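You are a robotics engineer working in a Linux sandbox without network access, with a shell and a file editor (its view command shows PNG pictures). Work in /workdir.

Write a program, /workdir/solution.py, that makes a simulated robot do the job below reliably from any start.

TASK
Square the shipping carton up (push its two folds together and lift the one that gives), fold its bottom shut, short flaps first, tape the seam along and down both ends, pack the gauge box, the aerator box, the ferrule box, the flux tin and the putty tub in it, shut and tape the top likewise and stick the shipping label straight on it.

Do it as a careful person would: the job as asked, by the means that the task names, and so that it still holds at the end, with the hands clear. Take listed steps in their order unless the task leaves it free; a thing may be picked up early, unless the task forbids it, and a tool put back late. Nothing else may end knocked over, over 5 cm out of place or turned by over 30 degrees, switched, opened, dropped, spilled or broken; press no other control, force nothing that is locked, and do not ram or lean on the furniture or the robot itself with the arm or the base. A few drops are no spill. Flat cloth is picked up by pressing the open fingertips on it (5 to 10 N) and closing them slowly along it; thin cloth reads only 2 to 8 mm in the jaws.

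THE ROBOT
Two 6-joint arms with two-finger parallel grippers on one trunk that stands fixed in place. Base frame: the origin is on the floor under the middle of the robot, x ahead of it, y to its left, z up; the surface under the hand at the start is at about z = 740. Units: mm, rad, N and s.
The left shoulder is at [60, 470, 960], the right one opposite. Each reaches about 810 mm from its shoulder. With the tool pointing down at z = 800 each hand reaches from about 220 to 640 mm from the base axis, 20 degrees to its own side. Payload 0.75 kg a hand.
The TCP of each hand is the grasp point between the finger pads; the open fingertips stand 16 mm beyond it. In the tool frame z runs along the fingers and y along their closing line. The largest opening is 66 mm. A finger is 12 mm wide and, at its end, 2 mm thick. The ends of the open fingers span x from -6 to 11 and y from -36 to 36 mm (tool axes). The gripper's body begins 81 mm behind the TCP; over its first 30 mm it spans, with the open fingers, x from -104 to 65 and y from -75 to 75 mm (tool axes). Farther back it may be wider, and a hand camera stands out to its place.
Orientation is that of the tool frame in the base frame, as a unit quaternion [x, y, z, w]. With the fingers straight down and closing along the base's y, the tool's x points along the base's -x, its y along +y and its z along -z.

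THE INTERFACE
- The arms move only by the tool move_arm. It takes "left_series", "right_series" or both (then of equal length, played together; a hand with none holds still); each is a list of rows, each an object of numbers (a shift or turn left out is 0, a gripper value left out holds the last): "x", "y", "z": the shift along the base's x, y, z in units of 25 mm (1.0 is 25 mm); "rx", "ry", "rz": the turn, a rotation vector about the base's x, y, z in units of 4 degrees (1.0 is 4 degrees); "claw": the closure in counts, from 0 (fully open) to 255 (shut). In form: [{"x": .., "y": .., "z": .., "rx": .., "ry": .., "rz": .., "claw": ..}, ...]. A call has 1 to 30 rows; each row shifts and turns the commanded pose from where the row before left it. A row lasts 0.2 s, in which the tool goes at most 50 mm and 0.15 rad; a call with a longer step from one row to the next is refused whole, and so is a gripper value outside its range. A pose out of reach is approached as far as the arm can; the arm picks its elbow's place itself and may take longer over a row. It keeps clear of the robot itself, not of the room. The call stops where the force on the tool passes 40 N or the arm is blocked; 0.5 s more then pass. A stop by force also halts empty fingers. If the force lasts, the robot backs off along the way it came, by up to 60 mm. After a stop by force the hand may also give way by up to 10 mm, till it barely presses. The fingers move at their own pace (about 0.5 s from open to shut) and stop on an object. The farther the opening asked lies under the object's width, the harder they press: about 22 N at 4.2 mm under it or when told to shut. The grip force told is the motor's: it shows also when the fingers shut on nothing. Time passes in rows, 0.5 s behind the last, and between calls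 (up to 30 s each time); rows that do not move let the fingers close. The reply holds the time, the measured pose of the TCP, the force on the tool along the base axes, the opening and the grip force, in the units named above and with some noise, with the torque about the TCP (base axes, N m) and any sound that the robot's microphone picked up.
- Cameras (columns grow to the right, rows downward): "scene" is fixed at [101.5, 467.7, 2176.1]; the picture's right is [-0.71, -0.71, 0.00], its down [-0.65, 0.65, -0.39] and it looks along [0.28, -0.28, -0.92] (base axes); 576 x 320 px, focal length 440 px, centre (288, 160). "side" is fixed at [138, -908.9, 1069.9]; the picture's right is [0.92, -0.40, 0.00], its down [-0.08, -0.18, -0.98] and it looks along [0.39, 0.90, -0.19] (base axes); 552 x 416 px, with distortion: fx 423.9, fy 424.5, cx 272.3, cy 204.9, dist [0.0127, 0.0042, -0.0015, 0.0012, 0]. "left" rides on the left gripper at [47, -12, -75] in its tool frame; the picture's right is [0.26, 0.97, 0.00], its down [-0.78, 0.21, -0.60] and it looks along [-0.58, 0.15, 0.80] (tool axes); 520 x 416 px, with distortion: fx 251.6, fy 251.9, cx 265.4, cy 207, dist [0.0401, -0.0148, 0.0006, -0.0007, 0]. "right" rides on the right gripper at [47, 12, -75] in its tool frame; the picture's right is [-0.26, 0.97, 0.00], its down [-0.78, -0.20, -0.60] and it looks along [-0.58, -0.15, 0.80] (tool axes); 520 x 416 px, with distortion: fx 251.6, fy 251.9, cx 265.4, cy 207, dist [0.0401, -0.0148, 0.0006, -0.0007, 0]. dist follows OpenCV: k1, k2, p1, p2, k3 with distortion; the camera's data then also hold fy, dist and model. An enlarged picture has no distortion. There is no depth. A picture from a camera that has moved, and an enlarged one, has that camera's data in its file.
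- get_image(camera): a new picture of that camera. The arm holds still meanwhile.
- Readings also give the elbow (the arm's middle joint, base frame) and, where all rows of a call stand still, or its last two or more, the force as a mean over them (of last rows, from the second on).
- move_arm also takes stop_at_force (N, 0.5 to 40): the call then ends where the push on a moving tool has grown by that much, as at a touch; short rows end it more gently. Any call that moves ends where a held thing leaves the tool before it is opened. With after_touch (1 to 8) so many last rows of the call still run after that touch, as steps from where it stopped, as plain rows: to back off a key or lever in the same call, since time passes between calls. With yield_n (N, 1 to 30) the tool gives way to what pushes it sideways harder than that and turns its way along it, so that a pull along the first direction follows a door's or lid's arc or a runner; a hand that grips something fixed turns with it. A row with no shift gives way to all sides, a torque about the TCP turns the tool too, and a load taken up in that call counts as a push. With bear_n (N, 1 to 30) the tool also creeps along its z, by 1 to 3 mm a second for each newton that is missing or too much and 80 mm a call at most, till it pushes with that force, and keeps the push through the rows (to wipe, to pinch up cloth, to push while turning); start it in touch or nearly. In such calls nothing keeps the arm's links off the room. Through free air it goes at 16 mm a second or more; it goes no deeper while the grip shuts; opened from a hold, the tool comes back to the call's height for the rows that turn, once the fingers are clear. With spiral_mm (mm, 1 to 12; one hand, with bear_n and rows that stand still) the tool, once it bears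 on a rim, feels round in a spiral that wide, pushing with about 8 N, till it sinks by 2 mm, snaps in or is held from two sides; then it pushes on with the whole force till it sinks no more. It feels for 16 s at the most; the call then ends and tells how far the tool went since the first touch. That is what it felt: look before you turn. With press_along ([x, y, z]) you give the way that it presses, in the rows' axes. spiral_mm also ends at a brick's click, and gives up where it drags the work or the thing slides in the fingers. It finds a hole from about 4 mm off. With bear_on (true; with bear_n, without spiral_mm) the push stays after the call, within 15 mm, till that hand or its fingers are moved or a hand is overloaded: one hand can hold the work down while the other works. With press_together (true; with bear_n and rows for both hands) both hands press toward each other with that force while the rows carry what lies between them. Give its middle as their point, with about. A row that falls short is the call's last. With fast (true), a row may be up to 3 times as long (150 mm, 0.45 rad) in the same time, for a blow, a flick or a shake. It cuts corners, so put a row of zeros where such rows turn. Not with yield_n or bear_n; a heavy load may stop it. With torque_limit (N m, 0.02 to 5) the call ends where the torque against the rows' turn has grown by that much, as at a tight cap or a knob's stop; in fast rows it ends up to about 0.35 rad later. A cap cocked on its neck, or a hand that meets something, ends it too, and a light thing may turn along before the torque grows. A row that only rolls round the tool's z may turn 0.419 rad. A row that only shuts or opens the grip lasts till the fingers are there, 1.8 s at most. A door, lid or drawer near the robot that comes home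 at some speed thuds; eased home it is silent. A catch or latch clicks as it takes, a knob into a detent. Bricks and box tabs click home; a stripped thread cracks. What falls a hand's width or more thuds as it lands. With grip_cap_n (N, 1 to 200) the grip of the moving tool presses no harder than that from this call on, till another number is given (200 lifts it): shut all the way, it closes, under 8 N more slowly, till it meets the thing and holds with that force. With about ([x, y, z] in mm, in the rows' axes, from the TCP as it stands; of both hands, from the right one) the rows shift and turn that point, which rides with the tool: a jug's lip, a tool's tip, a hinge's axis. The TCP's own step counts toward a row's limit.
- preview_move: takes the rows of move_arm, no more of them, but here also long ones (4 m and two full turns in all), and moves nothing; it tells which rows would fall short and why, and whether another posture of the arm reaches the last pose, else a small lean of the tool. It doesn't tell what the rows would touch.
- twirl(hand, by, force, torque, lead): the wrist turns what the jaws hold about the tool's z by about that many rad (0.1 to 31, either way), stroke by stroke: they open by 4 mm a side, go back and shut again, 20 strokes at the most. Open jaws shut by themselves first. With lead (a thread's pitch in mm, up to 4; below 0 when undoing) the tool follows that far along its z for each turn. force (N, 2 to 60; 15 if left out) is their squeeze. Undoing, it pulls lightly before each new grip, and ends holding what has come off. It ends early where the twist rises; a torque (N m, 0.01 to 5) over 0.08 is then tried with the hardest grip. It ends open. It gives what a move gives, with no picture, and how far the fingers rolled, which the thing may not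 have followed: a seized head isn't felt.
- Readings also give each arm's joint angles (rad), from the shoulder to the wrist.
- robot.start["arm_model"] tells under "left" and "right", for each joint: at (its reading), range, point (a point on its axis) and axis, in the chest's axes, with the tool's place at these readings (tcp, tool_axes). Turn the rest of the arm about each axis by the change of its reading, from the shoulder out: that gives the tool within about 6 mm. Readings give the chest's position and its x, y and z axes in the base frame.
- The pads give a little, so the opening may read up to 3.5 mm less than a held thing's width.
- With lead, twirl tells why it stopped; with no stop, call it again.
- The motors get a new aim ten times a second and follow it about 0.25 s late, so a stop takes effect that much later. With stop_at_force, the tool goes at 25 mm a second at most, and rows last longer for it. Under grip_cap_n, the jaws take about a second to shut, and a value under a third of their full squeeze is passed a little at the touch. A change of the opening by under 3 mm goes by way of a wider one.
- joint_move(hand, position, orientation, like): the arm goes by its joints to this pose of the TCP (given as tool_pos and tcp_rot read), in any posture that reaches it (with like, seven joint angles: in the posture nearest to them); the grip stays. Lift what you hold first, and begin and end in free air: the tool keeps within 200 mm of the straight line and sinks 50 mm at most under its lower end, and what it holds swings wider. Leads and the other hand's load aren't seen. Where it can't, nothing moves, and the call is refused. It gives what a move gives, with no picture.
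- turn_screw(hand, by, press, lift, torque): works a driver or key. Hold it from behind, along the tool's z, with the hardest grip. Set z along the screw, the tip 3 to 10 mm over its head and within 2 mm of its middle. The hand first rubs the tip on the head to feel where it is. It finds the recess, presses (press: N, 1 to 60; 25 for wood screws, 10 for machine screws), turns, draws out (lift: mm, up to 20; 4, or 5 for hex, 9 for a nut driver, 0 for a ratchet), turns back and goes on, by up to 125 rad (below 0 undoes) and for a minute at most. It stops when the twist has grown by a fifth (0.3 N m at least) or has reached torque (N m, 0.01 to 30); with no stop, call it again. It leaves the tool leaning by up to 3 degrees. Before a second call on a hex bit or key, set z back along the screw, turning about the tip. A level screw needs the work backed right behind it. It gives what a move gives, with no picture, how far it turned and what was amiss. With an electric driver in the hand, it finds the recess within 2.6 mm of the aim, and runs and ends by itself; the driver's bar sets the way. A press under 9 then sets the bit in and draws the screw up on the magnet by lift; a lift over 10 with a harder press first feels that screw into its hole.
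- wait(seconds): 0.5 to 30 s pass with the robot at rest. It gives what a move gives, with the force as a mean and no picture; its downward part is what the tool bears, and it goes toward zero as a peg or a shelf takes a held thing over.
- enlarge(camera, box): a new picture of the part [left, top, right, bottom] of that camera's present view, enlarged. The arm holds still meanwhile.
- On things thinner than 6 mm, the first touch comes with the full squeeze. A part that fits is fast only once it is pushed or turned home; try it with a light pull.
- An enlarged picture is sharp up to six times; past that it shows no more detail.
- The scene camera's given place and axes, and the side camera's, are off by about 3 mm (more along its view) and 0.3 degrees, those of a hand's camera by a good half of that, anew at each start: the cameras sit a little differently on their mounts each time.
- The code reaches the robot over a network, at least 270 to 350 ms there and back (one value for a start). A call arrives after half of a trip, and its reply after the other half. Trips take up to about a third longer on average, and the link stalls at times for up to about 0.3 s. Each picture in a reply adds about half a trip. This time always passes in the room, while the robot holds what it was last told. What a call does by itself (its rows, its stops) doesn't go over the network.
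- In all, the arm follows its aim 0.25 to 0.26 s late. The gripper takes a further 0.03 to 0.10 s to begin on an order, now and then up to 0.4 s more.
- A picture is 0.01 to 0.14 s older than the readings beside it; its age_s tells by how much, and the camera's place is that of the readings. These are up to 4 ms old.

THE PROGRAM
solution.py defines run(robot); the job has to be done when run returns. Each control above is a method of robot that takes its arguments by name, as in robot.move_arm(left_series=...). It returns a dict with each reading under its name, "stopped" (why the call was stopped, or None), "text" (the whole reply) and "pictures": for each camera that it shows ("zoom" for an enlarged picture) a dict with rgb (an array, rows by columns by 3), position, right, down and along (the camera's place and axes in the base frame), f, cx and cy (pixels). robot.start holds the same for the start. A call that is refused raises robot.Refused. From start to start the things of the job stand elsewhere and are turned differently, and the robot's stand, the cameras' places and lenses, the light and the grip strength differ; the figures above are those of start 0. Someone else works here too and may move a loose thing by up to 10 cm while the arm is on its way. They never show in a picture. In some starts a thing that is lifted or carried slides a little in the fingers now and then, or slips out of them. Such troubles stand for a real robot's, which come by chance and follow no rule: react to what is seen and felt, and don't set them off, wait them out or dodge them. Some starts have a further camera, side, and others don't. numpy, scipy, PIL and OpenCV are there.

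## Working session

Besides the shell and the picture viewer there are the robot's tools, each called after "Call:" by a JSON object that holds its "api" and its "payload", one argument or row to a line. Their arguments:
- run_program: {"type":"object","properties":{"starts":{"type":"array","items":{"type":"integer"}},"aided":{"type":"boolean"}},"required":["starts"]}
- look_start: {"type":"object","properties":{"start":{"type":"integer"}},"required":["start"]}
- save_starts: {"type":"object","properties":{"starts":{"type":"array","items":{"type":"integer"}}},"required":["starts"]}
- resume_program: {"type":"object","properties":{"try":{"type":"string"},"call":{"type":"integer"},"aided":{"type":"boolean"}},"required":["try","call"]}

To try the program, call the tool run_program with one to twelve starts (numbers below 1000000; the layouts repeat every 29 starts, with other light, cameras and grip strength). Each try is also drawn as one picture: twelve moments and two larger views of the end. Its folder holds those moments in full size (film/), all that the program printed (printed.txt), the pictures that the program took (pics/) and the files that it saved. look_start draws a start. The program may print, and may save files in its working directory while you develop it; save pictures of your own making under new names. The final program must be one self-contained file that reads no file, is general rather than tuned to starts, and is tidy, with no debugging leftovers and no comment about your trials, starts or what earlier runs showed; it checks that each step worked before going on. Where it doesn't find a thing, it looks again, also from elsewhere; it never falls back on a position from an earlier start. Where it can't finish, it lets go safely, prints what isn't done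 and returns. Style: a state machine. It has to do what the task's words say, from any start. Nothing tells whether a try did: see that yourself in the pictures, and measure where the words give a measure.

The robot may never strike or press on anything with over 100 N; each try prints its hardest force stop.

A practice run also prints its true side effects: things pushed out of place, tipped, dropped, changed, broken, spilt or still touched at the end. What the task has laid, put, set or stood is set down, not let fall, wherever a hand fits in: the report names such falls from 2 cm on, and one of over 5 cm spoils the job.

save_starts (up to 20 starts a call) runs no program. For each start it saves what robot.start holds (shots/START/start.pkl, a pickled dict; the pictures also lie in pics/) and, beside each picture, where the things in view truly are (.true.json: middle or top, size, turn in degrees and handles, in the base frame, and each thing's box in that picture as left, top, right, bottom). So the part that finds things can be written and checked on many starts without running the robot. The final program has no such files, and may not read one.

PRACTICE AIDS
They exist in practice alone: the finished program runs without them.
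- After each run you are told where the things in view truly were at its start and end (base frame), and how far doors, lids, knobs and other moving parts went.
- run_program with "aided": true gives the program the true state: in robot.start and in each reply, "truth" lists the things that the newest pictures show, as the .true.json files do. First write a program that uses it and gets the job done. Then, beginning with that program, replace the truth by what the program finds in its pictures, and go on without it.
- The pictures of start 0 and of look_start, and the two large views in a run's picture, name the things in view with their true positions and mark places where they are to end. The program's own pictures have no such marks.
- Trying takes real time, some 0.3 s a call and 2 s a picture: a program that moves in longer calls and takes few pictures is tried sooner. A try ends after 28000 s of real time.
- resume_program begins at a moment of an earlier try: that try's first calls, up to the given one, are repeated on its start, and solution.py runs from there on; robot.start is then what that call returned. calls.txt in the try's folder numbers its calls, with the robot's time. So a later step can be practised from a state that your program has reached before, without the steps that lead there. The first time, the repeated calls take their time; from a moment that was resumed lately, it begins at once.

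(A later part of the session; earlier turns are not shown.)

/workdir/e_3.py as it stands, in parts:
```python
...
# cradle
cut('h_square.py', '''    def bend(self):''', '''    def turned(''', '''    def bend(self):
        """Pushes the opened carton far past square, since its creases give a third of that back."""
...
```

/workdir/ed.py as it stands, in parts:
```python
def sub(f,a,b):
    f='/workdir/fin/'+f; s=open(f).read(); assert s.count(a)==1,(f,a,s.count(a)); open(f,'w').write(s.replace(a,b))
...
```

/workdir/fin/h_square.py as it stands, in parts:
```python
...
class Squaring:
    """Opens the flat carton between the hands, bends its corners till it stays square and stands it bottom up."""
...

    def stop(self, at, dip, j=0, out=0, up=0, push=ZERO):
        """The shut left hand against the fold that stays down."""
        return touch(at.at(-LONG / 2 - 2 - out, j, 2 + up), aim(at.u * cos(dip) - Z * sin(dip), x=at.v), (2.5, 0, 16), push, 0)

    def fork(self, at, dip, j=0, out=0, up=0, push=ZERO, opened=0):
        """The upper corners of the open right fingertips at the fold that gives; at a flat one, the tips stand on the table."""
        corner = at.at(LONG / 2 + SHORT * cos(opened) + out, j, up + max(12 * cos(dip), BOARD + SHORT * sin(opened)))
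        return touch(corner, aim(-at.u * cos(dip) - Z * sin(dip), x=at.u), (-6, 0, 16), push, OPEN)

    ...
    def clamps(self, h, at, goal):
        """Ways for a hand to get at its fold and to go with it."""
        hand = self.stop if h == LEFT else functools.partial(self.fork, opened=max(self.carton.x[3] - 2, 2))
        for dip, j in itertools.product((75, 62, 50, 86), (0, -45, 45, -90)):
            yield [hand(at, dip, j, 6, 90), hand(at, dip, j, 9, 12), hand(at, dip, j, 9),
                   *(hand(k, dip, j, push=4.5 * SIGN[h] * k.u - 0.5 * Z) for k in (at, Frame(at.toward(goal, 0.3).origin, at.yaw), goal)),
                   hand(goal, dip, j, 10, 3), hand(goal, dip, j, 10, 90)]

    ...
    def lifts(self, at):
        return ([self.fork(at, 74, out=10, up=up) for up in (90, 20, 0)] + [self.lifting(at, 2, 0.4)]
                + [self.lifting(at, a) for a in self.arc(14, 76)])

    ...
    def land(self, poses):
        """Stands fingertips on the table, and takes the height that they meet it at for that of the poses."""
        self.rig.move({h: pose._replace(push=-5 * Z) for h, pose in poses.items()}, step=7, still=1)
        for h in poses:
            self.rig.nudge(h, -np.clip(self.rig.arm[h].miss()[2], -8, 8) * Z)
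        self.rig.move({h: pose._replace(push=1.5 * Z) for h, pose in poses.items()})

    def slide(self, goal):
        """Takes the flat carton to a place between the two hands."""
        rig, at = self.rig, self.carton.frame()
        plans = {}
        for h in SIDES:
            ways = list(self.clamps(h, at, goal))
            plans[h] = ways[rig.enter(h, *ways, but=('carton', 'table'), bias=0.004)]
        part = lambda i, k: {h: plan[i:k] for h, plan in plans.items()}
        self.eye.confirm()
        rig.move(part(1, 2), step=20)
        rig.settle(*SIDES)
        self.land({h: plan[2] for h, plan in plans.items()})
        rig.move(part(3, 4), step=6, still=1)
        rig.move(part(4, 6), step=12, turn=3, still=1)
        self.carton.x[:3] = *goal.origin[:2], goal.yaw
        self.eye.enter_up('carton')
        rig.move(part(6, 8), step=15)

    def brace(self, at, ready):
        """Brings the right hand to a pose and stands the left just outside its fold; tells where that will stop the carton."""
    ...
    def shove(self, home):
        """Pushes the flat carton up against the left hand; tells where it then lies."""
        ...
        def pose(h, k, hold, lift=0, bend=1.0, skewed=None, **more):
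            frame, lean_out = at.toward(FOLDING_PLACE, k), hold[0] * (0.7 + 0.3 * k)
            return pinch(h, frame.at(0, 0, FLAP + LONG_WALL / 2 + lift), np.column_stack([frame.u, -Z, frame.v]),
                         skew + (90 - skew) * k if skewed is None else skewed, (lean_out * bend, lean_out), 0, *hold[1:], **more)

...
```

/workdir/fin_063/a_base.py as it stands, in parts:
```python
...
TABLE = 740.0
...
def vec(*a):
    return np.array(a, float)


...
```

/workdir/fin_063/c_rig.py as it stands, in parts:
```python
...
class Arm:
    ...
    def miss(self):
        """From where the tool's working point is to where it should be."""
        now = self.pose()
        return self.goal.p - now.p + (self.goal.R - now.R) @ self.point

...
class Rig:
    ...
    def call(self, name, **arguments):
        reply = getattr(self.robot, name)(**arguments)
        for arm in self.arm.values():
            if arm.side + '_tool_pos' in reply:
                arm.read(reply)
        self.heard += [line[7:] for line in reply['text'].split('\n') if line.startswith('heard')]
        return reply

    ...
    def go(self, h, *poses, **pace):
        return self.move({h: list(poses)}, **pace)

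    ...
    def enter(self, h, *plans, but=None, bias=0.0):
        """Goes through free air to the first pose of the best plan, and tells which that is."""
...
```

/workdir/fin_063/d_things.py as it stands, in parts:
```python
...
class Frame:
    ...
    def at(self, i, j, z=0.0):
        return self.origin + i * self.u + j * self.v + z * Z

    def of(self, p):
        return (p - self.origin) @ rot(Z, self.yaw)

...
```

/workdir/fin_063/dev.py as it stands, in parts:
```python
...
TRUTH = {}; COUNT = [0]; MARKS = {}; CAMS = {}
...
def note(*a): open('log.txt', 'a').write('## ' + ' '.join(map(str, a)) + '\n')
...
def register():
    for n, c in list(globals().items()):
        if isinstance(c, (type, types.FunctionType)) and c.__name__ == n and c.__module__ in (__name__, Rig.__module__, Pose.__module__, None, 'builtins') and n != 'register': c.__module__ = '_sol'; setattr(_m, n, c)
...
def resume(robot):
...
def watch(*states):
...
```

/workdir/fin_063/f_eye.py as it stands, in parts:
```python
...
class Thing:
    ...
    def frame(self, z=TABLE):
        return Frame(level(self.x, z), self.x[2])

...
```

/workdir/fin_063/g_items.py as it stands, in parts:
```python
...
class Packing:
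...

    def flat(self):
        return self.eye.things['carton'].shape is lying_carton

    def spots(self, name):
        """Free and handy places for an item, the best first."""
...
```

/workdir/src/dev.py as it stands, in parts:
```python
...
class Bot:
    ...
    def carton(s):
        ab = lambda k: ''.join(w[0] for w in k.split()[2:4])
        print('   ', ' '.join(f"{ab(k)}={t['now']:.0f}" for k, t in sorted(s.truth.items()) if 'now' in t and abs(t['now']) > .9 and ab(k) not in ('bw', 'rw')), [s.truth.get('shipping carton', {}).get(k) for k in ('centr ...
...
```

```bash
cd /workdir && cat ed.py && cat sm.sh && cat lg.sh && python3 - <<'E'
from ed import *
sub('h_square.py', """        hand = self.stop if h == LEFT else functools.partial(self.fork, opened=max(self.carton.x[3] - 2, 2))
""", """        hand = self.stop if h == LEFT else functools.partial(self.fork, opened=0 if self.flat() else self.carton.x[3] - 3)
""")
sub('h_square.py', """    def stop(self, at,""", """    def flat(self):
        return self.carton.x[3] < 10

    def stop(self, at,""")
sub('h_square.py', """        self.land({h: plan[2] for h, plan in plans.items()})
""", """        self.land({h: plan[2] for h, plan in plans.items() if h == LEFT or self.flat()})
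""")
E
cat > exp/o3.py <<'E'
register()
watch('survey','calibrate','clear','slide','square')
OUT=[]
def tip(a, pt=(-6,0,16)):
    p=a.pose(); return p.p+p.R@vec(*pt)
def th(rig):
    rig.call('enlarge', camera='scene', box=[100,60,476,260]); return TRUTH['shipping carton left wall']['now']
def trials(self):
    s, rig = self, self.rig; at = s.carton.frame(); A=rig.arm[RIGHT]; L=rig.arm[LEFT]
    plan = s.lifts(at); rig.enter(RIGHT, plan); home = s.brace(at, plan[1])
    s.land({RIGHT: plan[2]}); home = s.shove(home)
    rs = np.random.RandomState(int(abs(at.origin[0]*100)))
    for k in rs.permutation(len(VARIANTS)):
        dip, out, keep = VARIANTS[k]
        home = s.shove(home)
        F=lambda f, up, o=0: s.fork(home, dip, up=up, out=o, push=-f*home.u)
        rig.go(RIGHT, s.fork(home, 74, out=out+1), s.fork(home, dip, out=out, push=-2*Z), step=6, turn=5, still=1)
        p0=tip(A); h0=p0[2]-tip(A,(6,0,16))[2]; l0=tip(L,(2.5,0,16))
        rig.go(RIGHT, F(6, 0, keep*out), step=4, still=1, must=False)
        p1=tip(A)
        rig.go(RIGHT, F(6, 8), F(7, 14), F(8, 25), step=2.5, must=False); p2=tip(A)
        res='no'
        for f in (12, 16, 20):
            if not rig.go(RIGHT, F(f, 25), step=5, still=2, must=False): res=f'stop{f}'; break
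            if A.miss() @ at.u > 16: res=f'over{f}'; break
            t=th(rig)
            if t > 5: res=f'OPEN{f}:{t:.0f}'; break
        l1=tip(L,(2.5,0,16)); u=lambda p: home.of(p)[0]
        note('TRY', dip, out, keep, f'h0 {h0:.1f} z0 {p0[2]-TABLE:.1f} u0 {u(p0):.1f} rise {p1[2]-p0[2]:.1f} u1 {u(p1):.1f} z2 {p2[2]-p0[2]:.1f} u2 {u(p2):.1f} u3 {u(tip(A)):.1f} left {u(l0):.1f} {l0[2]-TABLE:.1f} d {u(l1)-u(l0):.1f} {l1[2]-l0[2]:.1f}', res)
        if A.miss() @ at.u > 16: rig.go(RIGHT, F(0, 38), s.fork(home, 74, out=12, up=28), s.fork(home, 74, out=8, up=3), s.fork(home, 74, out=8), step=8)
        else: rig.go(RIGHT, F(4, 25), F(2, 4), s.fork(home, 74, out=8, up=3), s.fork(home, 74, out=8), step=6)
    raise SystemExit
Squaring.open=trials
VARIANTS=[(d,o,k) for d in (46,53,60) for o,k in ((3,0),(6,0),(3,1))]
def run(robot):
    job, state = resume(robot); job.VISITS={**job.VISITS,'square':2}
    try: job.run(state)
    except SystemExit: pass
E
./mk2.sh exp/o3.py
```

```text
def sub(f,a,b):
    f='/workdir/fin/'+f; s=open(f).read(); assert s.count(a)==1,(f,a,s.count(a)); open(f,'w').write(s.replace(a,b))
def cut(f,a,b,new):
    f='/workdir/fin/'+f; s=open(f).read(); i=s.index(a); j=s.index(b,i) if b else len(s); open(f,'w').write(s[:i]+new+s[j:])
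#!/bin/bash
# sm.sh run : states, results and troubles
for f in /workdir/runs/$1*/log.txt; do echo; echo "#### $f"; awk '/^== /{n=$2} /^## (TROUBLE|RESULT|ROLL|[a-z_]+ >)/{print n": "substr($0,4)}' $f | grep -E "${2:-.}" | sed -E 's/ cpu[0-9m]+//; s/, / /g; s/\.0//g; s/np.int64//g; s/np.float64//g; s/array//g; s/\. / /g; s/ +/ /g' | cut -c1-${3:-190}; done
#!/bin/bash
# lg.sh run from to : log lines of those calls
awk -v a=$2 -v b=$3 '/^== /{n=$2} n>=a && n<=b' /workdir/runs/$1/log.txt | grep -v '^## fit' | sed -E 's/\. / /g; s/\.\]/]/g; s/\[ +/[/g; s/ +/ /g; s/move_arm //; s/ trim\[-?0 -?0 -?0\]//; s/ push\[-?0 -?0 -?0\]//' | { [ -z "$Q" ] && sed -E 's/ q\[.*//' || cat; } | awk '/^== /{printf "\n%s",substr($0,4);next}{printf " |%s",substr($0,1,230)}'; echo
```

Call:
{"api": "run_program", "payload": {
  "starts": [85,86,93,104,105,107,111,112,113,89,90,94],
  "aided": true
}}

```text
start 85: the program ran to its end; ended at 495 s after 221 calls; force stops 0; side effects: sold carton is still touched; picture: runs/067_start85/film.png
truly, at the start (base frame, mm): shipping carton middle [475.0, 85.0, 742.0], turned -90.0 degrees; gauge box middle [636.0, 384.0, 758.0], turned -100.0 degrees; shipping carton inside top [430.0, 85.0, 828.0], turned -90.0 degrees; aerator box middle [502.0, 259.0, 755.0], turned 129.0 degrees; ferrule box middle [669.0, 204.0, 754.0], turned 46.0 degrees; flux tin middle [530.0, 353.0, 752.0], turned -136.0 degrees; putty tub middle [423.0, 497.0, 759.0], turned 37.0 degrees; shipping label middle [695.0, -275.0, 815.0], turned -90.0 degrees; shipping carton back bottom flap middle [381.0, -85.0, 752.0], turned to 0.0 degrees (shut 90.0, open 0.0); shipping carton front bottom flap middle [381.0, 85.0, 742.0], turned to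 0.0 degrees (shut 90.0, open 0.0); shipping carton right bottom flap middle [385.0, -120.0, 745.0], turned to -0.0 degrees (shut 90.0, open 0.0); shipping carton left bottom flap middle [385.0, 120.0, 749.0], turned to 0.0 degrees (shut 90.0, open 0.0); shipping carton back wall middle [475.0, -85.0, 752.0], turned to 178.0 degrees (shut 90.0, open 0.0); shipping carton left wall middle [475.0, 120.0, 749.0], turned to 2.0 degrees (shut 90.0, open 0.0); shipping carton back top flap middle [569.0, -85.0, 752.0], turned to 0.0 degrees (shut 90.0, open 0.0); shipping carton front top flap middle [569.0, 85.0, 742.0], turned to 0.0 degrees (shut 90.0, open 0.0)
truly, at the end (base frame, mm): shipping carton middle [465.0, 31.0, 743.0], turned -105.0 degrees; gauge box middle [340.0, 429.0, 758.0], turned -90.0 degrees; shipping carton inside top [421.0, 42.0, 830.0], turned -105.0 degrees; aerator box middle [342.0, 527.0, 755.0], turned 88.0 degrees; ferrule box middle [339.0, 334.0, 754.0], turned 90.0 degrees; flux tin middle [530.0, 353.0, 752.0], turned -136.0 degrees; putty tub middle [423.0, 497.0, 759.0], turned 37.0 degrees; shipping label middle [695.0, -275.0, 815.0], turned -90.0 degrees; shipping carton left wall middle [474.0, 65.0, 751.0], turned to 2.0 degrees (shut 90.0, open 0.0); shipping carton right wall middle [410.0, -167.0, 744.0], turned to 2.0 degrees (shut 90.0, open 0.0); shipping carton right top flap middle [497.0, -190.0, 744.0], turned to -0.0 degrees (shut 90.0, open 0.0); shipping carton left top flap middle [561.0, 41.0, 751.0], turned to 0.0 degrees (shut 90.0, open 0.0); shipping carton back wall middle [420.0, -133.0, 751.0], turned to 178.0 degrees (shut 90.0, open 0.0); shipping carton left bottom flap middle [387.0, 89.0, 751.0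], turned to 0.3 degrees (shut 90.0, open 0.0); shipping carton back top flap middle [510.0, -158.0, 751.0], turned to 0.0 degrees (shut 90.0, open 0.0); shipping carton right bottom flap middle [324.0, -143.0, 744.0], turned to -0.0 degrees (shut 90.0, open 0.0)
truly, parts that move: shipping carton back bottom flap turns from 90 (shut) to 0 (open) degrees: 0 at the start, 0 to 0 on the way, 0 at the end; shipping carton front bottom flap turns from 90 (shut) to 0 (open) degrees: 0 at the start, 0 to 0 on the way, 0 at the end; shipping carton right bottom flap turns from 90 (shut) to 0 (open) degrees: -0 at the start, -0 to -0 on the way, -0 at the end; shipping carton left bottom flap turns from 90 (shut) to 0 (open) degrees: 0 at the start, 0 to 0.3 on the way, 0.3 at the end; shipping carton back wall turns from 90 (shut) to 0 (open) degrees: 178 at the start, 170.3 to 178 on the way, 178 at the end; shipping carton left wall turns from 90 (shut) to 0 (open) degrees: 2 at the start, 2 to 9.7 on the way, 2 at the end; shipping carton back top flap turns from 90 (shut) to 0 (open) degrees: 0 at the start, 0 to 0 on the way, 0 at the end; shipping carton front top flap turns from 90 (shut) to 0 (open) degrees: 0 at the start, 0 to 0.3 on the way, 0.3 at the end

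start 86: the program ran to its end; ended at 472 s after 231 calls; force stops 0; side effects: none; picture: runs/067_start86/film.png
truly, at the start (base frame, mm): shipping carton middle [448.0, 68.0, 742.0], turned -83.0 degrees; gauge box middle [402.0, 351.0, 758.0], turned 15.0 degrees; shipping carton inside top [403.0, 63.0, 828.0], turned -83.0 degrees; aerator box middle [570.0, 260.0, 755.0], turned 76.0 degrees; ferrule box middle [585.0, 484.0, 754.0], turned 163.0 degrees; flux tin middle [614.0, 121.0, 752.0], turned 121.0 degrees; putty tub middle [282.0, 434.0, 759.0], turned -155.0 degrees; shipping label middle [674.0, -283.0, 815.0], turned -72.0 degrees; shipping carton left wall middle [443.0, 103.0, 749.0], turned to 2.0 degrees (shut 90.0, open 0.0); shipping carton left top flap middle [532.0, 115.0, 749.0], turned to 0.0 degrees (shut 90.0, open 0.0); shipping carton front bottom flap middle [354.0, 56.0, 742.0], turned to 0.0 degrees (shut 90.0, open 0.0); shipping carton left bottom flap middle [354.0, 92.0, 749.0], turned to 0.0 degrees (shut 90.0, open 0.0); shipping carton back bottom flap middle [376.0, -112.0, 752.0], turned to 0.0 degrees (shut 90.0, open 0.0); shipping carton front top flap middle [541.0, 80.0, 742.0], turned to 0.0 degrees (shut 90.0, open 0.0); shipping carton right bottom flap middle [385.0, -147.0, 745.0], turned to -0.0 degrees (shut 90.0, open 0.0); shipping carton back wall middle [469.0, -100.0, 752.0], turned to 178.0 degrees (shut 90.0, open 0.0)
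truly, at the end (base frame, mm): shipping carton middle [450.0, 96.0, 742.0], turned -106.0 degrees; gauge box middle [402.0, 351.0, 758.0], turned 15.0 degrees; shipping carton inside top [407.0, 108.0, 828.0], turned -106.0 degrees; aerator box middle [576.0, 262.0, 755.0], turned 76.0 degrees; ferrule box middle [585.0, 484.0, 754.0], turned 163.0 degrees; flux tin middle [284.0, 515.0, 752.0], turned -148.0 degrees; putty tub middle [282.0, 434.0, 759.0], turned -155.0 degrees; shipping label middle [674.0, -283.0, 815.0], turned -72.0 degrees; shipping carton left wall middle [459.0, 130.0, 749.0], turned to 2.0 degrees (shut 90.0, open 0.0); shipping carton left top flap middle [546.0, 106.0, 749.0], turned to 0.1 degrees (shut 90.0, open 0.0); shipping carton right wall middle [395.0, -102.0, 745.0], turned to 2.0 degrees (shut 90.0, open 0.0); shipping carton right top flap middle [481.0, -126.0, 745.0], turned to -0.0 degrees (shut 90.0, open 0.0); shipping carton front top flap middle [540.0, 71.0, 742.0], turned to 0.2 degrees (shut 90.0, open 0.0); shipping carton back wall middle [404.0, -68.0, 752.0], turned to 178.0 degrees (shut 90.0, open 0.0); shipping carton back top flap middle [495.0, -93.0, 751.0], turned to 0.4 degrees (shut 90.0, open 0.0); shipping carton left bottom flap middle [372.0, 154.0, 749.0], turned to 0.1 degrees (shut 90.0, open 0.0)
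truly, parts that move: shipping carton left wall turns from 90 (shut) to 0 (open) degrees: 2 at the start, 2 to 11.1 on the way, 2 at the end; shipping carton left top flap turns from 90 (shut) to 0 (open) degrees: 0 at the start, 0 to 0.1 on the way, 0.1 at the end; shipping carton front bottom flap turns from 90 (shut) to 0 (open) degrees: 0 at the start, 0 to 0 on the way, 0 at the end; shipping carton left bottom flap turns from 90 (shut) to 0 (open) degrees: 0 at the start, 0 to 0.1 on the way, 0.1 at the end; shipping carton back bottom flap turns from 90 (shut) to 0 (open) degrees: 0 at the start, 0 to 0 on the way, 0 at the end; shipping carton front top flap turns from 90 (shut) to 0 (open) degrees: 0 at the start, 0 to 0.5 on the way, 0.2 at the end; shipping carton right bottom flap turns from 90 (shut) to 0 (open) degrees: -0 at the start, -0 to -0 on the way, 0 at the end; shipping carton back wall turns from 90 (shut) to 0 (open) degrees: 178 at the start, 168.9 to 178 on the way, 178 at the end

start 93: the program ran to its end; ended at 410 s after 191 calls; force stops 0; side effects: sold carton is still touched; picture: runs/067_start93/film.png
truly, at the start (base frame, mm): shipping carton middle [425.0, 85.0, 742.0], turned -90.0 degrees; gauge box middle [303.0, 319.0, 758.0], turned -156.0 degrees; shipping carton inside top [380.0, 85.0, 828.0], turned -90.0 degrees; aerator box middle [304.0, 497.0, 755.0], turned 56.0 degrees; ferrule box middle [638.0, 124.0, 754.0], turned -123.0 degrees; flux tin middle [430.0, 446.0, 752.0], turned 71.0 degrees; putty tub middle [513.0, 296.0, 759.0], turned 10.0 degrees; shipping label middle [645.0, -275.0, 815.0], turned -90.0 degrees; shipping carton back bottom flap middle [331.0, -85.0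, 752.0], turned to 0.0 degrees (shut 90.0, open 0.0); shipping carton back wall middle [425.0, -85.0, 752.0], turned to 178.0 degrees (shut 90.0, open 0.0); shipping carton right bottom flap middle [335.0, -120.0, 745.0], turned to -0.0 degrees (shut 90.0, open 0.0); shipping carton right wall middle [425.0, -120.0, 745.0], turned to 2.0 degrees (shut 90.0, open 0.0); shipping carton front bottom flap middle [331.0, 85.0, 742.0], turned to 0.0 degrees (shut 90.0, open 0.0); shipping carton left bottom flap middle [335.0, 120.0, 749.0], turned to 0.0 degrees (shut 90.0, open 0.0); shipping carton back top flap middle [519.0, -85.0, 752.0], turned to 0.0 degrees (shut 90.0, open 0.0); shipping carton left wall middle [425.0, 120.0, 749.0], turned to 2.0 degrees (shut 90.0, open 0.0)
truly, at the end (base frame, mm): shipping carton middle [428.0, 113.0, 743.0], turned -90.0 degrees; gauge box middle [303.0, 319.0, 758.0], turned -156.0 degrees; shipping carton inside top [383.0, 111.0, 830.0], turned -90.0 degrees; aerator box middle [304.0, 497.0, 755.0], turned 56.0 degrees; ferrule box middle [352.0, 417.0, 754.0], turned -90.0 degrees; flux tin middle [430.0, 446.0, 752.0], turned 71.0 degrees; putty tub middle [513.0, 296.0, 759.0], turned 10.0 degrees; shipping label middle [645.0, -275.0, 815.0], turned -90.0 degrees; shipping carton left wall middle [428.0, 148.0, 751.0], turned to 2.0 degrees (shut 90.0, open 0.0); shipping carton right wall middle [428.0, -93.0, 743.0], turned to 2.0 degrees (shut 90.0, open 0.0); shipping carton left bottom flap middle [338.0, 148.0, 751.0], turned to 0.0 degrees (shut 90.0, open 0.0); shipping carton right top flap middle [518.0, -92.0, 744.0], turned to 0.3 degrees (shut 90.0, open 0.0); shipping carton back wall middle [428.0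, -57.0, 751.0], turned to 178.0 degrees (shut 90.0, open 0.0); shipping carton left top flap middle [518.0, 148.0, 751.0], turned to -0.0 degrees (shut 90.0, open 0.0); shipping carton right bottom flap middle [338.0, -92.0, 744.0], turned to 0.0 degrees (shut 90.0, open 0.0); shipping carton front bottom flap middle [334.0, 113.0, 744.0], turned to 0.1 degrees (shut 90.0, open 0.0)
truly, parts that move: shipping carton back bottom flap turns from 90 (shut) to 0 (open) degrees: 0 at the start, 0 to 0 on the way, 0 at the end; shipping carton back wall turns from 90 (shut) to 0 (open) degrees: 178 at the start, 170.9 to 178 on the way, 178 at the end; shipping carton right bottom flap turns from 90 (shut) to 0 (open) degrees: -0 at the start, -0 to 0.1 on the way, 0 at the end; shipping carton right wall turns from 90 (shut) to 0 (open) degrees: 2 at the start, 2 to 9.1 on the way, 2 at the end; shipping carton front bottom flap turns from 90 (shut) to 0 (open) degrees: 0 at the start, 0 to 0.1 on the way, 0.1 at the end; shipping carton left bottom flap turns from 90 (shut) to 0 (open) degrees: 0 at the start, 0 to 0 on the way, 0 at the end; shipping carton back top flap turns from 90 (shut) to 0 (open) degrees: 0 at the start, 0 to 0 on the way, 0 at the end; shipping carton left wall turns from 90 (shut) to 0 (open) degrees: 2 at the start, 2 to 9.1 on the way, 2 at the end

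start 104: the program ran to its end; ended at 396 s after 190 calls; force stops 0; side effects: sold carton is still touched; picture: runs/067_start104/film.png
truly, at the start (base frame, mm): shipping carton middle [480.0, 83.0, 742.0], turned -94.0 degrees; gauge box middle [309.0, 357.0, 758.0], turned -93.0 degrees; shipping carton inside top [435.0, 87.0, 828.0], turned -94.0 degrees; aerator box middle [303.0, 449.0, 755.0], turned 77.0 degrees; ferrule box middle [445.0, 265.0, 754.0], turned -148.0 degrees; flux tin middle [430.0, 487.0, 752.0], turned -79.0 degrees; putty tub middle [542.0, 478.0, 759.0], turned -80.0 degrees; shipping label middle [706.0, -285.0, 815.0], turned -68.0 degrees; shipping carton back bottom flap middle [373.0, -79.0, 752.0], turned to 0.0 degrees (shut 90.0, open 0.0); shipping carton front bottom flap middle [386.0, 90.0, 742.0], turned to 0.0 degrees (shut 90.0, open 0.0); shipping carton right bottom flap middle [374.0, -114.0, 745.0], turned to -0.0 degrees (shut 90.0, open 0.0); shipping carton left bottom flap middle [392.0, 125.0, 749.0], turned to 0.0 degrees (shut 90.0, open 0.0); shipping carton back wall middle [467.0, -86.0, 752.0], turned to 178.0 degrees (shut 90.0, open 0.0); shipping carton right wall middle [464.0, -121.0, 745.0], turned to 2.0 degrees (shut 90.0, open 0.0); shipping carton left wall middle [482.0, 118.0, 749.0], turned to 2.0 degrees (shut 90.0, open 0.0); shipping carton back top flap middle [560.0, -93.0, 752.0], turned to 0.0 degrees (shut 90.0, open 0.0)
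truly, at the end (base frame, mm): shipping carton middle [487.0, 80.0, 743.0], turned -108.0 degrees; gauge box middle [309.0, 357.0, 758.0], turned -93.0 degrees; shipping carton inside top [444.0, 92.0, 830.0], turned -108.0 degrees; aerator box middle [303.0, 449.0, 755.0], turned 77.0 degrees; ferrule box middle [383.0, 398.0, 754.0], turned -86.0 degrees; flux tin middle [430.0, 487.0, 752.0], turned -79.0 degrees; putty tub middle [542.0, 478.0, 759.0], turned -80.0 degrees; shipping label middle [706.0, -285.0, 815.0], turned -68.0 degrees; shipping carton left wall middle [498.0, 113.0, 751.0], turned to 2.0 degrees (shut 90.0, open 0.0); shipping carton right wall middle [424.0, -116.0, 744.0], turned to 2.0 degrees (shut 90.0, open 0.0); shipping carton right top flap middle [510.0, -143.0, 743.0], turned to -0.0 degrees (shut 90.0, open 0.0); shipping carton left bottom flap middle [412.0, 140.0, 751.0], turned to 0.0 degrees (shut 90.0, open 0.0); shipping carton back wall middle [435.0, -82.0, 751.0], turned to 178.0 degrees (shut 90.0, open 0.0); shipping carton left top flap middle [583.0, 85.0, 751.0], turned to -0.0 degrees (shut 90.0, open 0.0); shipping carton right bottom flap middle [339.0, -88.0, 744.0], turned to 0.1 degrees (shut 90.0, open 0.0); shipping carton back top flap middle [525.0, -111.0, 751.0], turned to 0.0 degrees (shut 90.0, open 0.0)
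truly, parts that move: shipping carton back bottom flap turns from 90 (shut) to 0 (open) degrees: 0 at the start, 0 to 0 on the way, 0 at the end; shipping carton front bottom flap turns from 90 (shut) to 0 (open) degrees: 0 at the start, 0 to 0.2 on the way, 0.2 at the end; shipping carton right bottom flap turns from 90 (shut) to 0 (open) degrees: -0 at the start, -0 to 0.1 on the way, 0.1 at the end; shipping carton left bottom flap turns from 90 (shut) to 0 (open) degrees: 0 at the start, 0 to 0 on the way, 0 at the end; shipping carton back wall turns from 90 (shut) to 0 (open) degrees: 178 at the start, 169.1 to 178 on the way, 178 at the end; shipping carton right wall turns from 90 (shut) to 0 (open) degrees: 2 at the start, 2 to 10.9 on the way, 2 at the end; shipping carton left wall turns from 90 (shut) to 0 (open) degrees: 2 at the start, 2 to 10.9 on the way, 2 at the end; shipping carton back top flap turns from 90 (shut) to 0 (open) degrees: 0 at the start, 0 to 0 on the way, 0 at the end

start 105: the program ran to its end; ended at 459 s after 202 calls; force stops 0; side effects: sold carton is still touched; picture: runs/067_start105/film.png
truly, at the start (base frame, mm): gauge box middle [347.0, 232.0, 758.0], turned -14.0 degrees; shipping carton inside top [420.0, 13.0, 828.0], turned -96.0 degrees; aerator box middle [398.0, 384.0, 755.0], turned -115.0 degrees; ferrule box middle [450.0, 286.0, 754.0], turned 101.0 degrees; flux tin middle [625.0, 279.0, 752.0], turned -6.0 degrees; putty tub middle [608.0, 358.0, 759.0], turned -124.0 degrees; shipping label middle [695.0, -375.0, 815.0], turned -90.0 degrees; shipping carton front bottom flap middle [371.0, 18.0, 742.0], turned to 0.0 degrees (shut 90.0, open 0.0); shipping carton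 back bottom flap middle [353.0, -151.0, 752.0], turned to 0.0 degrees (shut 90.0, open 0.0); shipping carton left bottom flap middle [379.0, 53.0, 749.0], turned to 0.0 degrees (shut 90.0, open 0.0); shipping carton right bottom flap middle [353.0, -186.0, 745.0], turned to -0.0 degrees (shut 90.0, open 0.0); shipping carton back wall middle [446.0, -161.0, 752.0], turned to 178.0 degrees (shut 90.0, open 0.0); shipping carton left wall middle [468.0, 43.0, 749.0], turned to 2.0 degrees (shut 90.0, open 0.0); shipping carton right wall middle [442.0, -196.0, 745.0], turned to 2.0 degrees (shut 90.0, open 0.0); shipping carton left top flap middle [558.0, 33.0, 749.0], turned to 0.0 degrees (shut 90.0, open 0.0); shipping carton front top flap middle [558.0, -3.0, 742.0], turned to 0.0 degrees (shut 90.0, open 0.0)
truly, at the end (base frame, mm): gauge box middle [349.0, 294.0, 758.0], turned -90.0 degrees; shipping carton inside top [445.0, -29.0, 830.0], turned -97.0 degrees; aerator box middle [398.0, 384.0, 755.0], turned -115.0 degrees; ferrule box middle [450.0, 286.0, 754.0], turned 101.0 degrees; flux tin middle [479.0, 381.0, 752.0], turned 84.0 degrees; putty tub middle [608.0, 358.0, 759.0], turned -124.0 degrees; shipping label middle [695.0, -375.0, 815.0], turned -90.0 degrees; shipping carton left wall middle [494.0, 1.0, 751.0], turned to 2.0 degrees (shut 90.0, open 0.0); shipping carton right wall middle [465.0, -237.0, 743.0], turned to 2.0 degrees (shut 90.0, open 0.0); shipping carton left bottom flap middle [405.0, 12.0, 751.0], turned to 0.0 degrees (shut 90.0, open 0.0); shipping carton left top flap middle [583.0, -10.0, 751.0], turned to 0.0 degrees (shut 90.0, open 0.0); shipping carton right bottom flap middle [376.0, -226.0, 743.0], turned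 to -0.0 degrees (shut 90.0, open 0.0); shipping carton back wall middle [469.0, -202.0, 751.0], turned to 178.0 degrees (shut 90.0, open 0.0); shipping carton right top flap middle [554.0, -248.0, 743.0], turned to -0.0 degrees (shut 90.0, open 0.0); shipping carton front bottom flap middle [397.0, -22.0, 744.0], turned to 0.1 degrees (shut 90.0, open 0.0); red tape gun middle [494.0, -491.0, 769.0], turned 10.0 degrees
truly, parts that move: shipping carton front bottom flap turns from 90 (shut) to 0 (open) degrees: 0 at the start, 0 to 0.2 on the way, 0.1 at the end; shipping carton back bottom flap turns from 90 (shut) to 0 (open) degrees: 0 at the start, 0 to 0 on the way, 0 at the end; shipping carton left bottom flap turns from 90 (shut) to 0 (open) degrees: 0 at the start, 0 to 0 on the way, 0 at the end; shipping carton right bottom flap turns from 90 (shut) to 0 (open) degrees: -0 at the start, -0 to -0 on the way, -0 at the end; shipping carton back wall turns from 90 (shut) to 0 (open) degrees: 178 at the start, 169.4 to 178 on the way, 178 at the end; shipping carton left wall turns from 90 (shut) to 0 (open) degrees: 2 at the start, 2 to 10.6 on the way, 2 at the end; shipping carton right wall turns from 90 (shut) to 0 (open) degrees: 2 at the start, 2 to 10.6 on the way, 2 at the end; shipping carton left top flap turns from 90 (shut) to 0 (open) degrees: 0 at the start, 0 to 0 on the way, 0 at the end

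start 107: the program ran to its end; ended at 501 s after 232 calls; force stops 0; side effects: sold carton is still touched; picture: runs/067_start107/film.png
truly, at the start (base frame, mm): shipping carton middle [454.0, -73.0, 742.0], turned -82.0 degrees; gauge box middle [307.0, 222.0, 758.0], turned -100.0 degrees; shipping carton inside top [410.0, -80.0, 828.0], turned -82.0 degrees; aerator box middle [510.0, 358.0, 755.0], turned 100.0 degrees; ferrule box middle [544.0, 136.0, 754.0], turned 169.0 degrees; flux tin middle [313.0, 340.0, 752.0], turned 7.0 degrees; putty tub middle [397.0, 196.0, 759.0], turned -144.0 degrees; shipping label middle [719.0, -355.0, 815.0], turned -109.0 degrees; shipping carton left bottom flap middle [361.0, -51.0, 749.0], turned to 0.0 degrees (shut 90.0, open 0.0); shipping carton front bottom flap middle [361.0, -86.0, 742.0], turned to 0.0 degrees (shut 90.0, open 0.0); shipping carton left wall middle [450.0, -39.0, 749.0], turned to 2.0 degrees (shut 90.0, open 0.0); shipping carton back bottom flap middle [385.0, -255.0, 752.0], turned to 0.0 degrees (shut 90.0, open 0.0); shipping carton back wall middle [478.0, -242.0, 752.0], turned to 178.0 degrees (shut 90.0, open 0.0); shipping carton right bottom flap middle [393.0, -289.0, 745.0], turned to -0.0 degrees (shut 90.0, open 0.0); shipping carton left top flap middle [539.0, -26.0, 749.0], turned to 0.0 degrees (shut 90.0, open 0.0); shipping carton front top flap middle [547.0, -61.0, 742.0], turned to 0.0 degrees (shut 90.0, open 0.0)
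truly, at the end (base frame, mm): shipping carton middle [485.0, 7.0, 743.0], turned -97.0 degrees; gauge box middle [397.0, 386.0, 758.0], turned -90.0 degrees; shipping carton inside top [440.0, 11.0, 830.0], turned -97.0 degrees; aerator box middle [510.0, 358.0, 755.0], turned 100.0 degrees; ferrule box middle [582.0, 388.0, 754.0], turned 90.0 degrees; flux tin middle [313.0, 340.0, 752.0], turned 7.0 degrees; putty tub middle [445.0, 305.0, 759.0], turned -54.0 degrees; shipping label middle [719.0, -355.0, 815.0], turned -109.0 degrees; shipping carton left wall middle [489.0, 42.0, 751.0], turned to 2.0 degrees (shut 90.0, open 0.0); shipping carton right wall middle [461.0, -196.0, 744.0], turned to 2.0 degrees (shut 90.0, open 0.0); shipping carton left bottom flap middle [399.0, 53.0, 751.0], turned to 0.0 degrees (shut 90.0, open 0.0); shipping carton left top flap middle [578.0, 32.0, 751.0], turned to -0.0 degrees (shut 90.0, open 0.0); shipping carton right bottom flap middle [371.0, -186.0, 744.0], turned to 0.0 degrees (shut 90.0, open 0.0); shipping carton back wall middle [465.0, -161.0, 751.0], turned to 178.0 degrees (shut 90.0, open 0.0); shipping carton right top flap middle [550.0, -207.0, 744.0], turned to 0.2 degrees (shut 90.0, open 0.0); shipping carton front bottom flap middle [391.0, 18.0, 743.0], turned to 0.0 degrees (shut 90.0, open 0.0)
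truly, parts that move: shipping carton left bottom flap turns from 90 (shut) to 0 (open) degrees: 0 at the start, 0 to 0 on the way, 0 at the end; shipping carton front bottom flap turns from 90 (shut) to 0 (open) degrees: 0 at the start, 0 to 0.1 on the way, 0 at the end; shipping carton left wall turns from 90 (shut) to 0 (open) degrees: 2 at the start, 2 to 9.5 on the way, 2 at the end; shipping carton back bottom flap turns from 90 (shut) to 0 (open) degrees: 0 at the start, 0 to 0 on the way, 0 at the end; shipping carton back wall turns from 90 (shut) to 0 (open) degrees: 178 at the start, 170.5 to 178 on the way, 178 at the end; shipping carton right bottom flap turns from 90 (shut) to 0 (open) degrees: -0 at the start, -0 to -0 on the way, 0 at the end; shipping carton left top flap turns from 90 (shut) to 0 (open) degrees: 0 at the start, 0 to 0 on the way, -0 at the end; shipping carton front top flap turns from 90 (shut) to 0 (open) degrees: 0 at the start, 0 to 0 on the way, 0 at the end

start 111: the program ran to its end; ended at 554 s after 257 calls; force stops 0; side effects: sold carton is still touched; picture: runs/067_start111/film.png
truly, at the start (base frame, mm): shipping carton middle [475.0, -115.0, 742.0], turned -90.0 degrees; gauge box middle [338.0, 273.0, 758.0], turned -63.0 degrees; shipping carton inside top [430.0, -115.0, 828.0], turned -90.0 degrees; aerator box middle [615.0, 56.0, 755.0], turned -94.0 degrees; ferrule box middle [587.0, 252.0, 754.0], turned -86.0 degrees; flux tin middle [400.0, 158.0, 752.0], turned -120.0 degrees; putty tub middle [670.0, 161.0, 759.0], turned 61.0 degrees; shipping label middle [695.0, -475.0, 815.0], turned -90.0 degrees; shipping carton back bottom flap middle [381.0, -285.0, 752.0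], turned to 0.0 degrees (shut 90.0, open 0.0); shipping carton front bottom flap middle [381.0, -115.0, 742.0], turned to 0.0 degrees (shut 90.0, open 0.0); shipping carton left bottom flap middle [385.0, -80.0, 749.0], turned to 0.0 degrees (shut 90.0, open 0.0); shipping carton back wall middle [475.0, -285.0, 752.0], turned to 178.0 degrees (shut 90.0, open 0.0); shipping carton left wall middle [475.0, -80.0, 749.0], turned to 2.0 degrees (shut 90.0, open 0.0); shipping carton back top flap middle [569.0, -285.0, 752.0], turned to 0.0 degrees (shut 90.0, open 0.0); shipping carton front top flap middle [569.0, -115.0, 742.0], turned to 0.0 degrees (shut 90.0, open 0.0); shipping carton left top flap middle [565.0, -80.0, 749.0], turned to 0.0 degrees (shut 90.0, open 0.0)
truly, at the end (base frame, mm): shipping carton middle [437.0, -23.0, 743.0], turned -89.0 degrees; gauge box middle [338.0, 304.0, 758.0], turned -90.0 degrees; shipping carton inside top [392.0, -25.0, 830.0], turned -89.0 degrees; aerator box middle [614.0, 81.0, 755.0], turned -123.0 degrees; ferrule box middle [587.0, 252.0, 754.0], turned -86.0 degrees; flux tin middle [416.0, 302.0, 752.0], turned 22.0 degrees; putty tub middle [495.0, 302.0, 759.0], turned 150.0 degrees; shipping label middle [695.0, -475.0, 815.0], turned -90.0 degrees; shipping carton left wall middle [436.0, 12.0, 751.0], turned to 2.0 degrees (shut 90.0, open 0.0); shipping carton right wall middle [440.0, -229.0, 743.0], turned to 2.0 degrees (shut 90.0, open 0.0); shipping carton left bottom flap middle [346.0, 10.0, 751.0], turned to 0.1 degrees (shut 90.0, open 0.0); shipping carton left top flap middle [526.0, 13.0, 751.0], turned to -0.0 degrees (shut 90.0, open 0.0); shipping carton right bottom flap middle [350.0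, -230.0, 744.0], turned to 0.1 degrees (shut 90.0, open 0.0); shipping carton back wall middle [439.0, -193.0, 751.0], turned to 178.0 degrees (shut 90.0, open 0.0); shipping carton right top flap middle [530.0, -227.0, 744.0], turned to 0.3 degrees (shut 90.0, open 0.0); shipping carton front bottom flap middle [343.0, -25.0, 744.0], turned to 0.2 degrees (shut 90.0, open 0.0)
truly, parts that move: shipping carton back bottom flap turns from 90 (shut) to 0 (open) degrees: 0 at the start, 0 to 0 on the way, 0 at the end; shipping carton front bottom flap turns from 90 (shut) to 0 (open) degrees: 0 at the start, 0 to 0.2 on the way, 0.2 at the end; shipping carton left bottom flap turns from 90 (shut) to 0 (open) degrees: 0 at the start, 0 to 0.3 on the way, 0.1 at the end; shipping carton back wall turns from 90 (shut) to 0 (open) degrees: 178 at the start, 169.7 to 178 on the way, 178 at the end; shipping carton left wall turns from 90 (shut) to 0 (open) degrees: 2 at the start, 2 to 10.3 on the way, 2 at the end; shipping carton back top flap turns from 90 (shut) to 0 (open) degrees: 0 at the start, 0 to 0 on the way, 0 at the end; shipping carton front top flap turns from 90 (shut) to 0 (open) degrees: 0 at the start, 0 to 0.6 on the way, 0.3 at the end; shipping carton left top flap turns from 90 (shut) to 0 (open) degrees: 0 at the start, 0 to 0 on the way, -0 at the end
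clear: a move was cut short: stopped in row 5 (left hand): the held thing left the tool; the commanded pose is now the

start 112: the program ran to its end; ended at 478 s after 215 calls; force stops 0; side effects: sold carton is still touched; picture: runs/067_start112/film.png
truly, at the start (base frame, mm): shipping carton middle [449.0, -13.0, 742.0], turned -91.0 degrees; gauge box middle [314.0, 259.0, 758.0], turned 46.0 degrees; shipping carton inside top [404.0, -12.0, 828.0], turned -91.0 degrees; aerator box middle [427.0, 408.0, 755.0], turned -29.0 degrees; ferrule box middle [492.0, 221.0, 754.0], turned -43.0 degrees; flux tin middle [511.0, 402.0, 752.0], turned 11.0 degrees; putty tub middle [589.0, 272.0, 759.0], turned 51.0 degrees; shipping label middle [678.0, -401.0, 815.0], turned -65.0 degrees; shipping carton front bottom flap middle [355.0, -11.0, 742.0], turned to 0.0 degrees (shut 90.0, open 0.0); shipping carton back bottom flap middle [351.0, -180.0, 752.0], turned to 0.0 degrees (shut 90.0, open 0.0); shipping carton left bottom flap middle [360.0, 24.0, 749.0], turned to 0.0 degrees (shut 90.0, open 0.0); shipping carton back wall middle [445.0, -183.0, 752.0], turned to 178.0 degrees (shut 90.0, open 0.0); shipping carton left wall middle [450.0, 22.0, 749.0], turned to 2.0 degrees (shut 90.0, open 0.0); shipping carton front top flap middle [543.0, -15.0, 742.0], turned to 0.0 degrees (shut 90.0, open 0.0); shipping carton back top flap middle [538.0, -185.0, 752.0], turned to 0.0 degrees (shut 90.0, open 0.0); shipping carton left top flap middle [540.0, 20.0, 749.0], turned to 0.0 degrees (shut 90.0, open 0.0)
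truly, at the end (base frame, mm): shipping carton middle [492.0, 29.0, 744.0], turned -88.0 degrees; gauge box middle [312.0, 439.0, 758.0], turned 90.0 degrees; shipping carton inside top [448.0, 27.0, 830.0], turned -88.0 degrees; aerator box middle [427.0, 408.0, 755.0], turned -29.0 degrees; ferrule box middle [314.0, 342.0, 754.0], turned -90.0 degrees; flux tin middle [511.0, 402.0, 752.0], turned 11.0 degrees; putty tub middle [589.0, 272.0, 759.0], turned 51.0 degrees; shipping label middle [678.0, -401.0, 815.0], turned -65.0 degrees; shipping carton left wall middle [491.0, 64.0, 751.0], turned to 2.0 degrees (shut 90.0, open 0.0); shipping carton right wall middle [498.0, -176.0, 743.0], turned to 2.0 degrees (shut 90.0, open 0.0); shipping carton left bottom flap middle [401.0, 62.0, 751.0], turned to 0.3 degrees (shut 90.0, open 0.0); shipping carton right bottom flap middle [408.0, -178.0, 743.0], turned to -0.0 degrees (shut 90.0, open 0.0); shipping carton back wall middle [497.0, -141.0, 751.0], turned to 178.0 degrees (shut 90.0, open 0.0); shipping carton left top flap middle [581.0, 67.0, 751.0], turned to 0.0 degrees (shut 90.0, open 0.0); shipping carton right top flap middle [588.0, -173.0, 744.0], turned to 0.2 degrees (shut 90.0, open 0.0); shipping carton front bottom flap middle [398.0, 27.0, 744.0], turned to -0.0 degrees (shut 90.0, open 0.0)
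truly, parts that move: shipping carton front bottom flap turns from 90 (shut) to 0 (open) degrees: 0 at the start, 0 to 0 on the way, -0 at the end; shipping carton back bottom flap turns from 90 (shut) to 0 (open) degrees: 0 at the start, 0 to 0 on the way, 0 at the end; shipping carton left bottom flap turns from 90 (shut) to 0 (open) degrees: 0 at the start, 0 to 0.3 on the way, 0.3 at the end; shipping carton back wall turns from 90 (shut) to 0 (open) degrees: 178 at the start, 170.7 to 178 on the way, 178 at the end; shipping carton left wall turns from 90 (shut) to 0 (open) degrees: 2 at the start, 2 to 9.3 on the way, 2 at the end; shipping carton front top flap turns from 90 (shut) to 0 (open) degrees: 0 at the start, 0 to 0.4 on the way, 0.3 at the end; shipping carton back top flap turns from 90 (shut) to 0 (open) degrees: 0 at the start, 0 to 0 on the way, 0 at the end; shipping carton left top flap turns from 90 (shut) to 0 (open) degrees: 0 at the start, 0 to 0 on the way, 0 at the end

start 113: the program ran to its end; ended at 476 s after 231 calls; force stops 1, the hardest at 44 N; side effects: sold carton is still touched; picture: runs/067_start113/film.png
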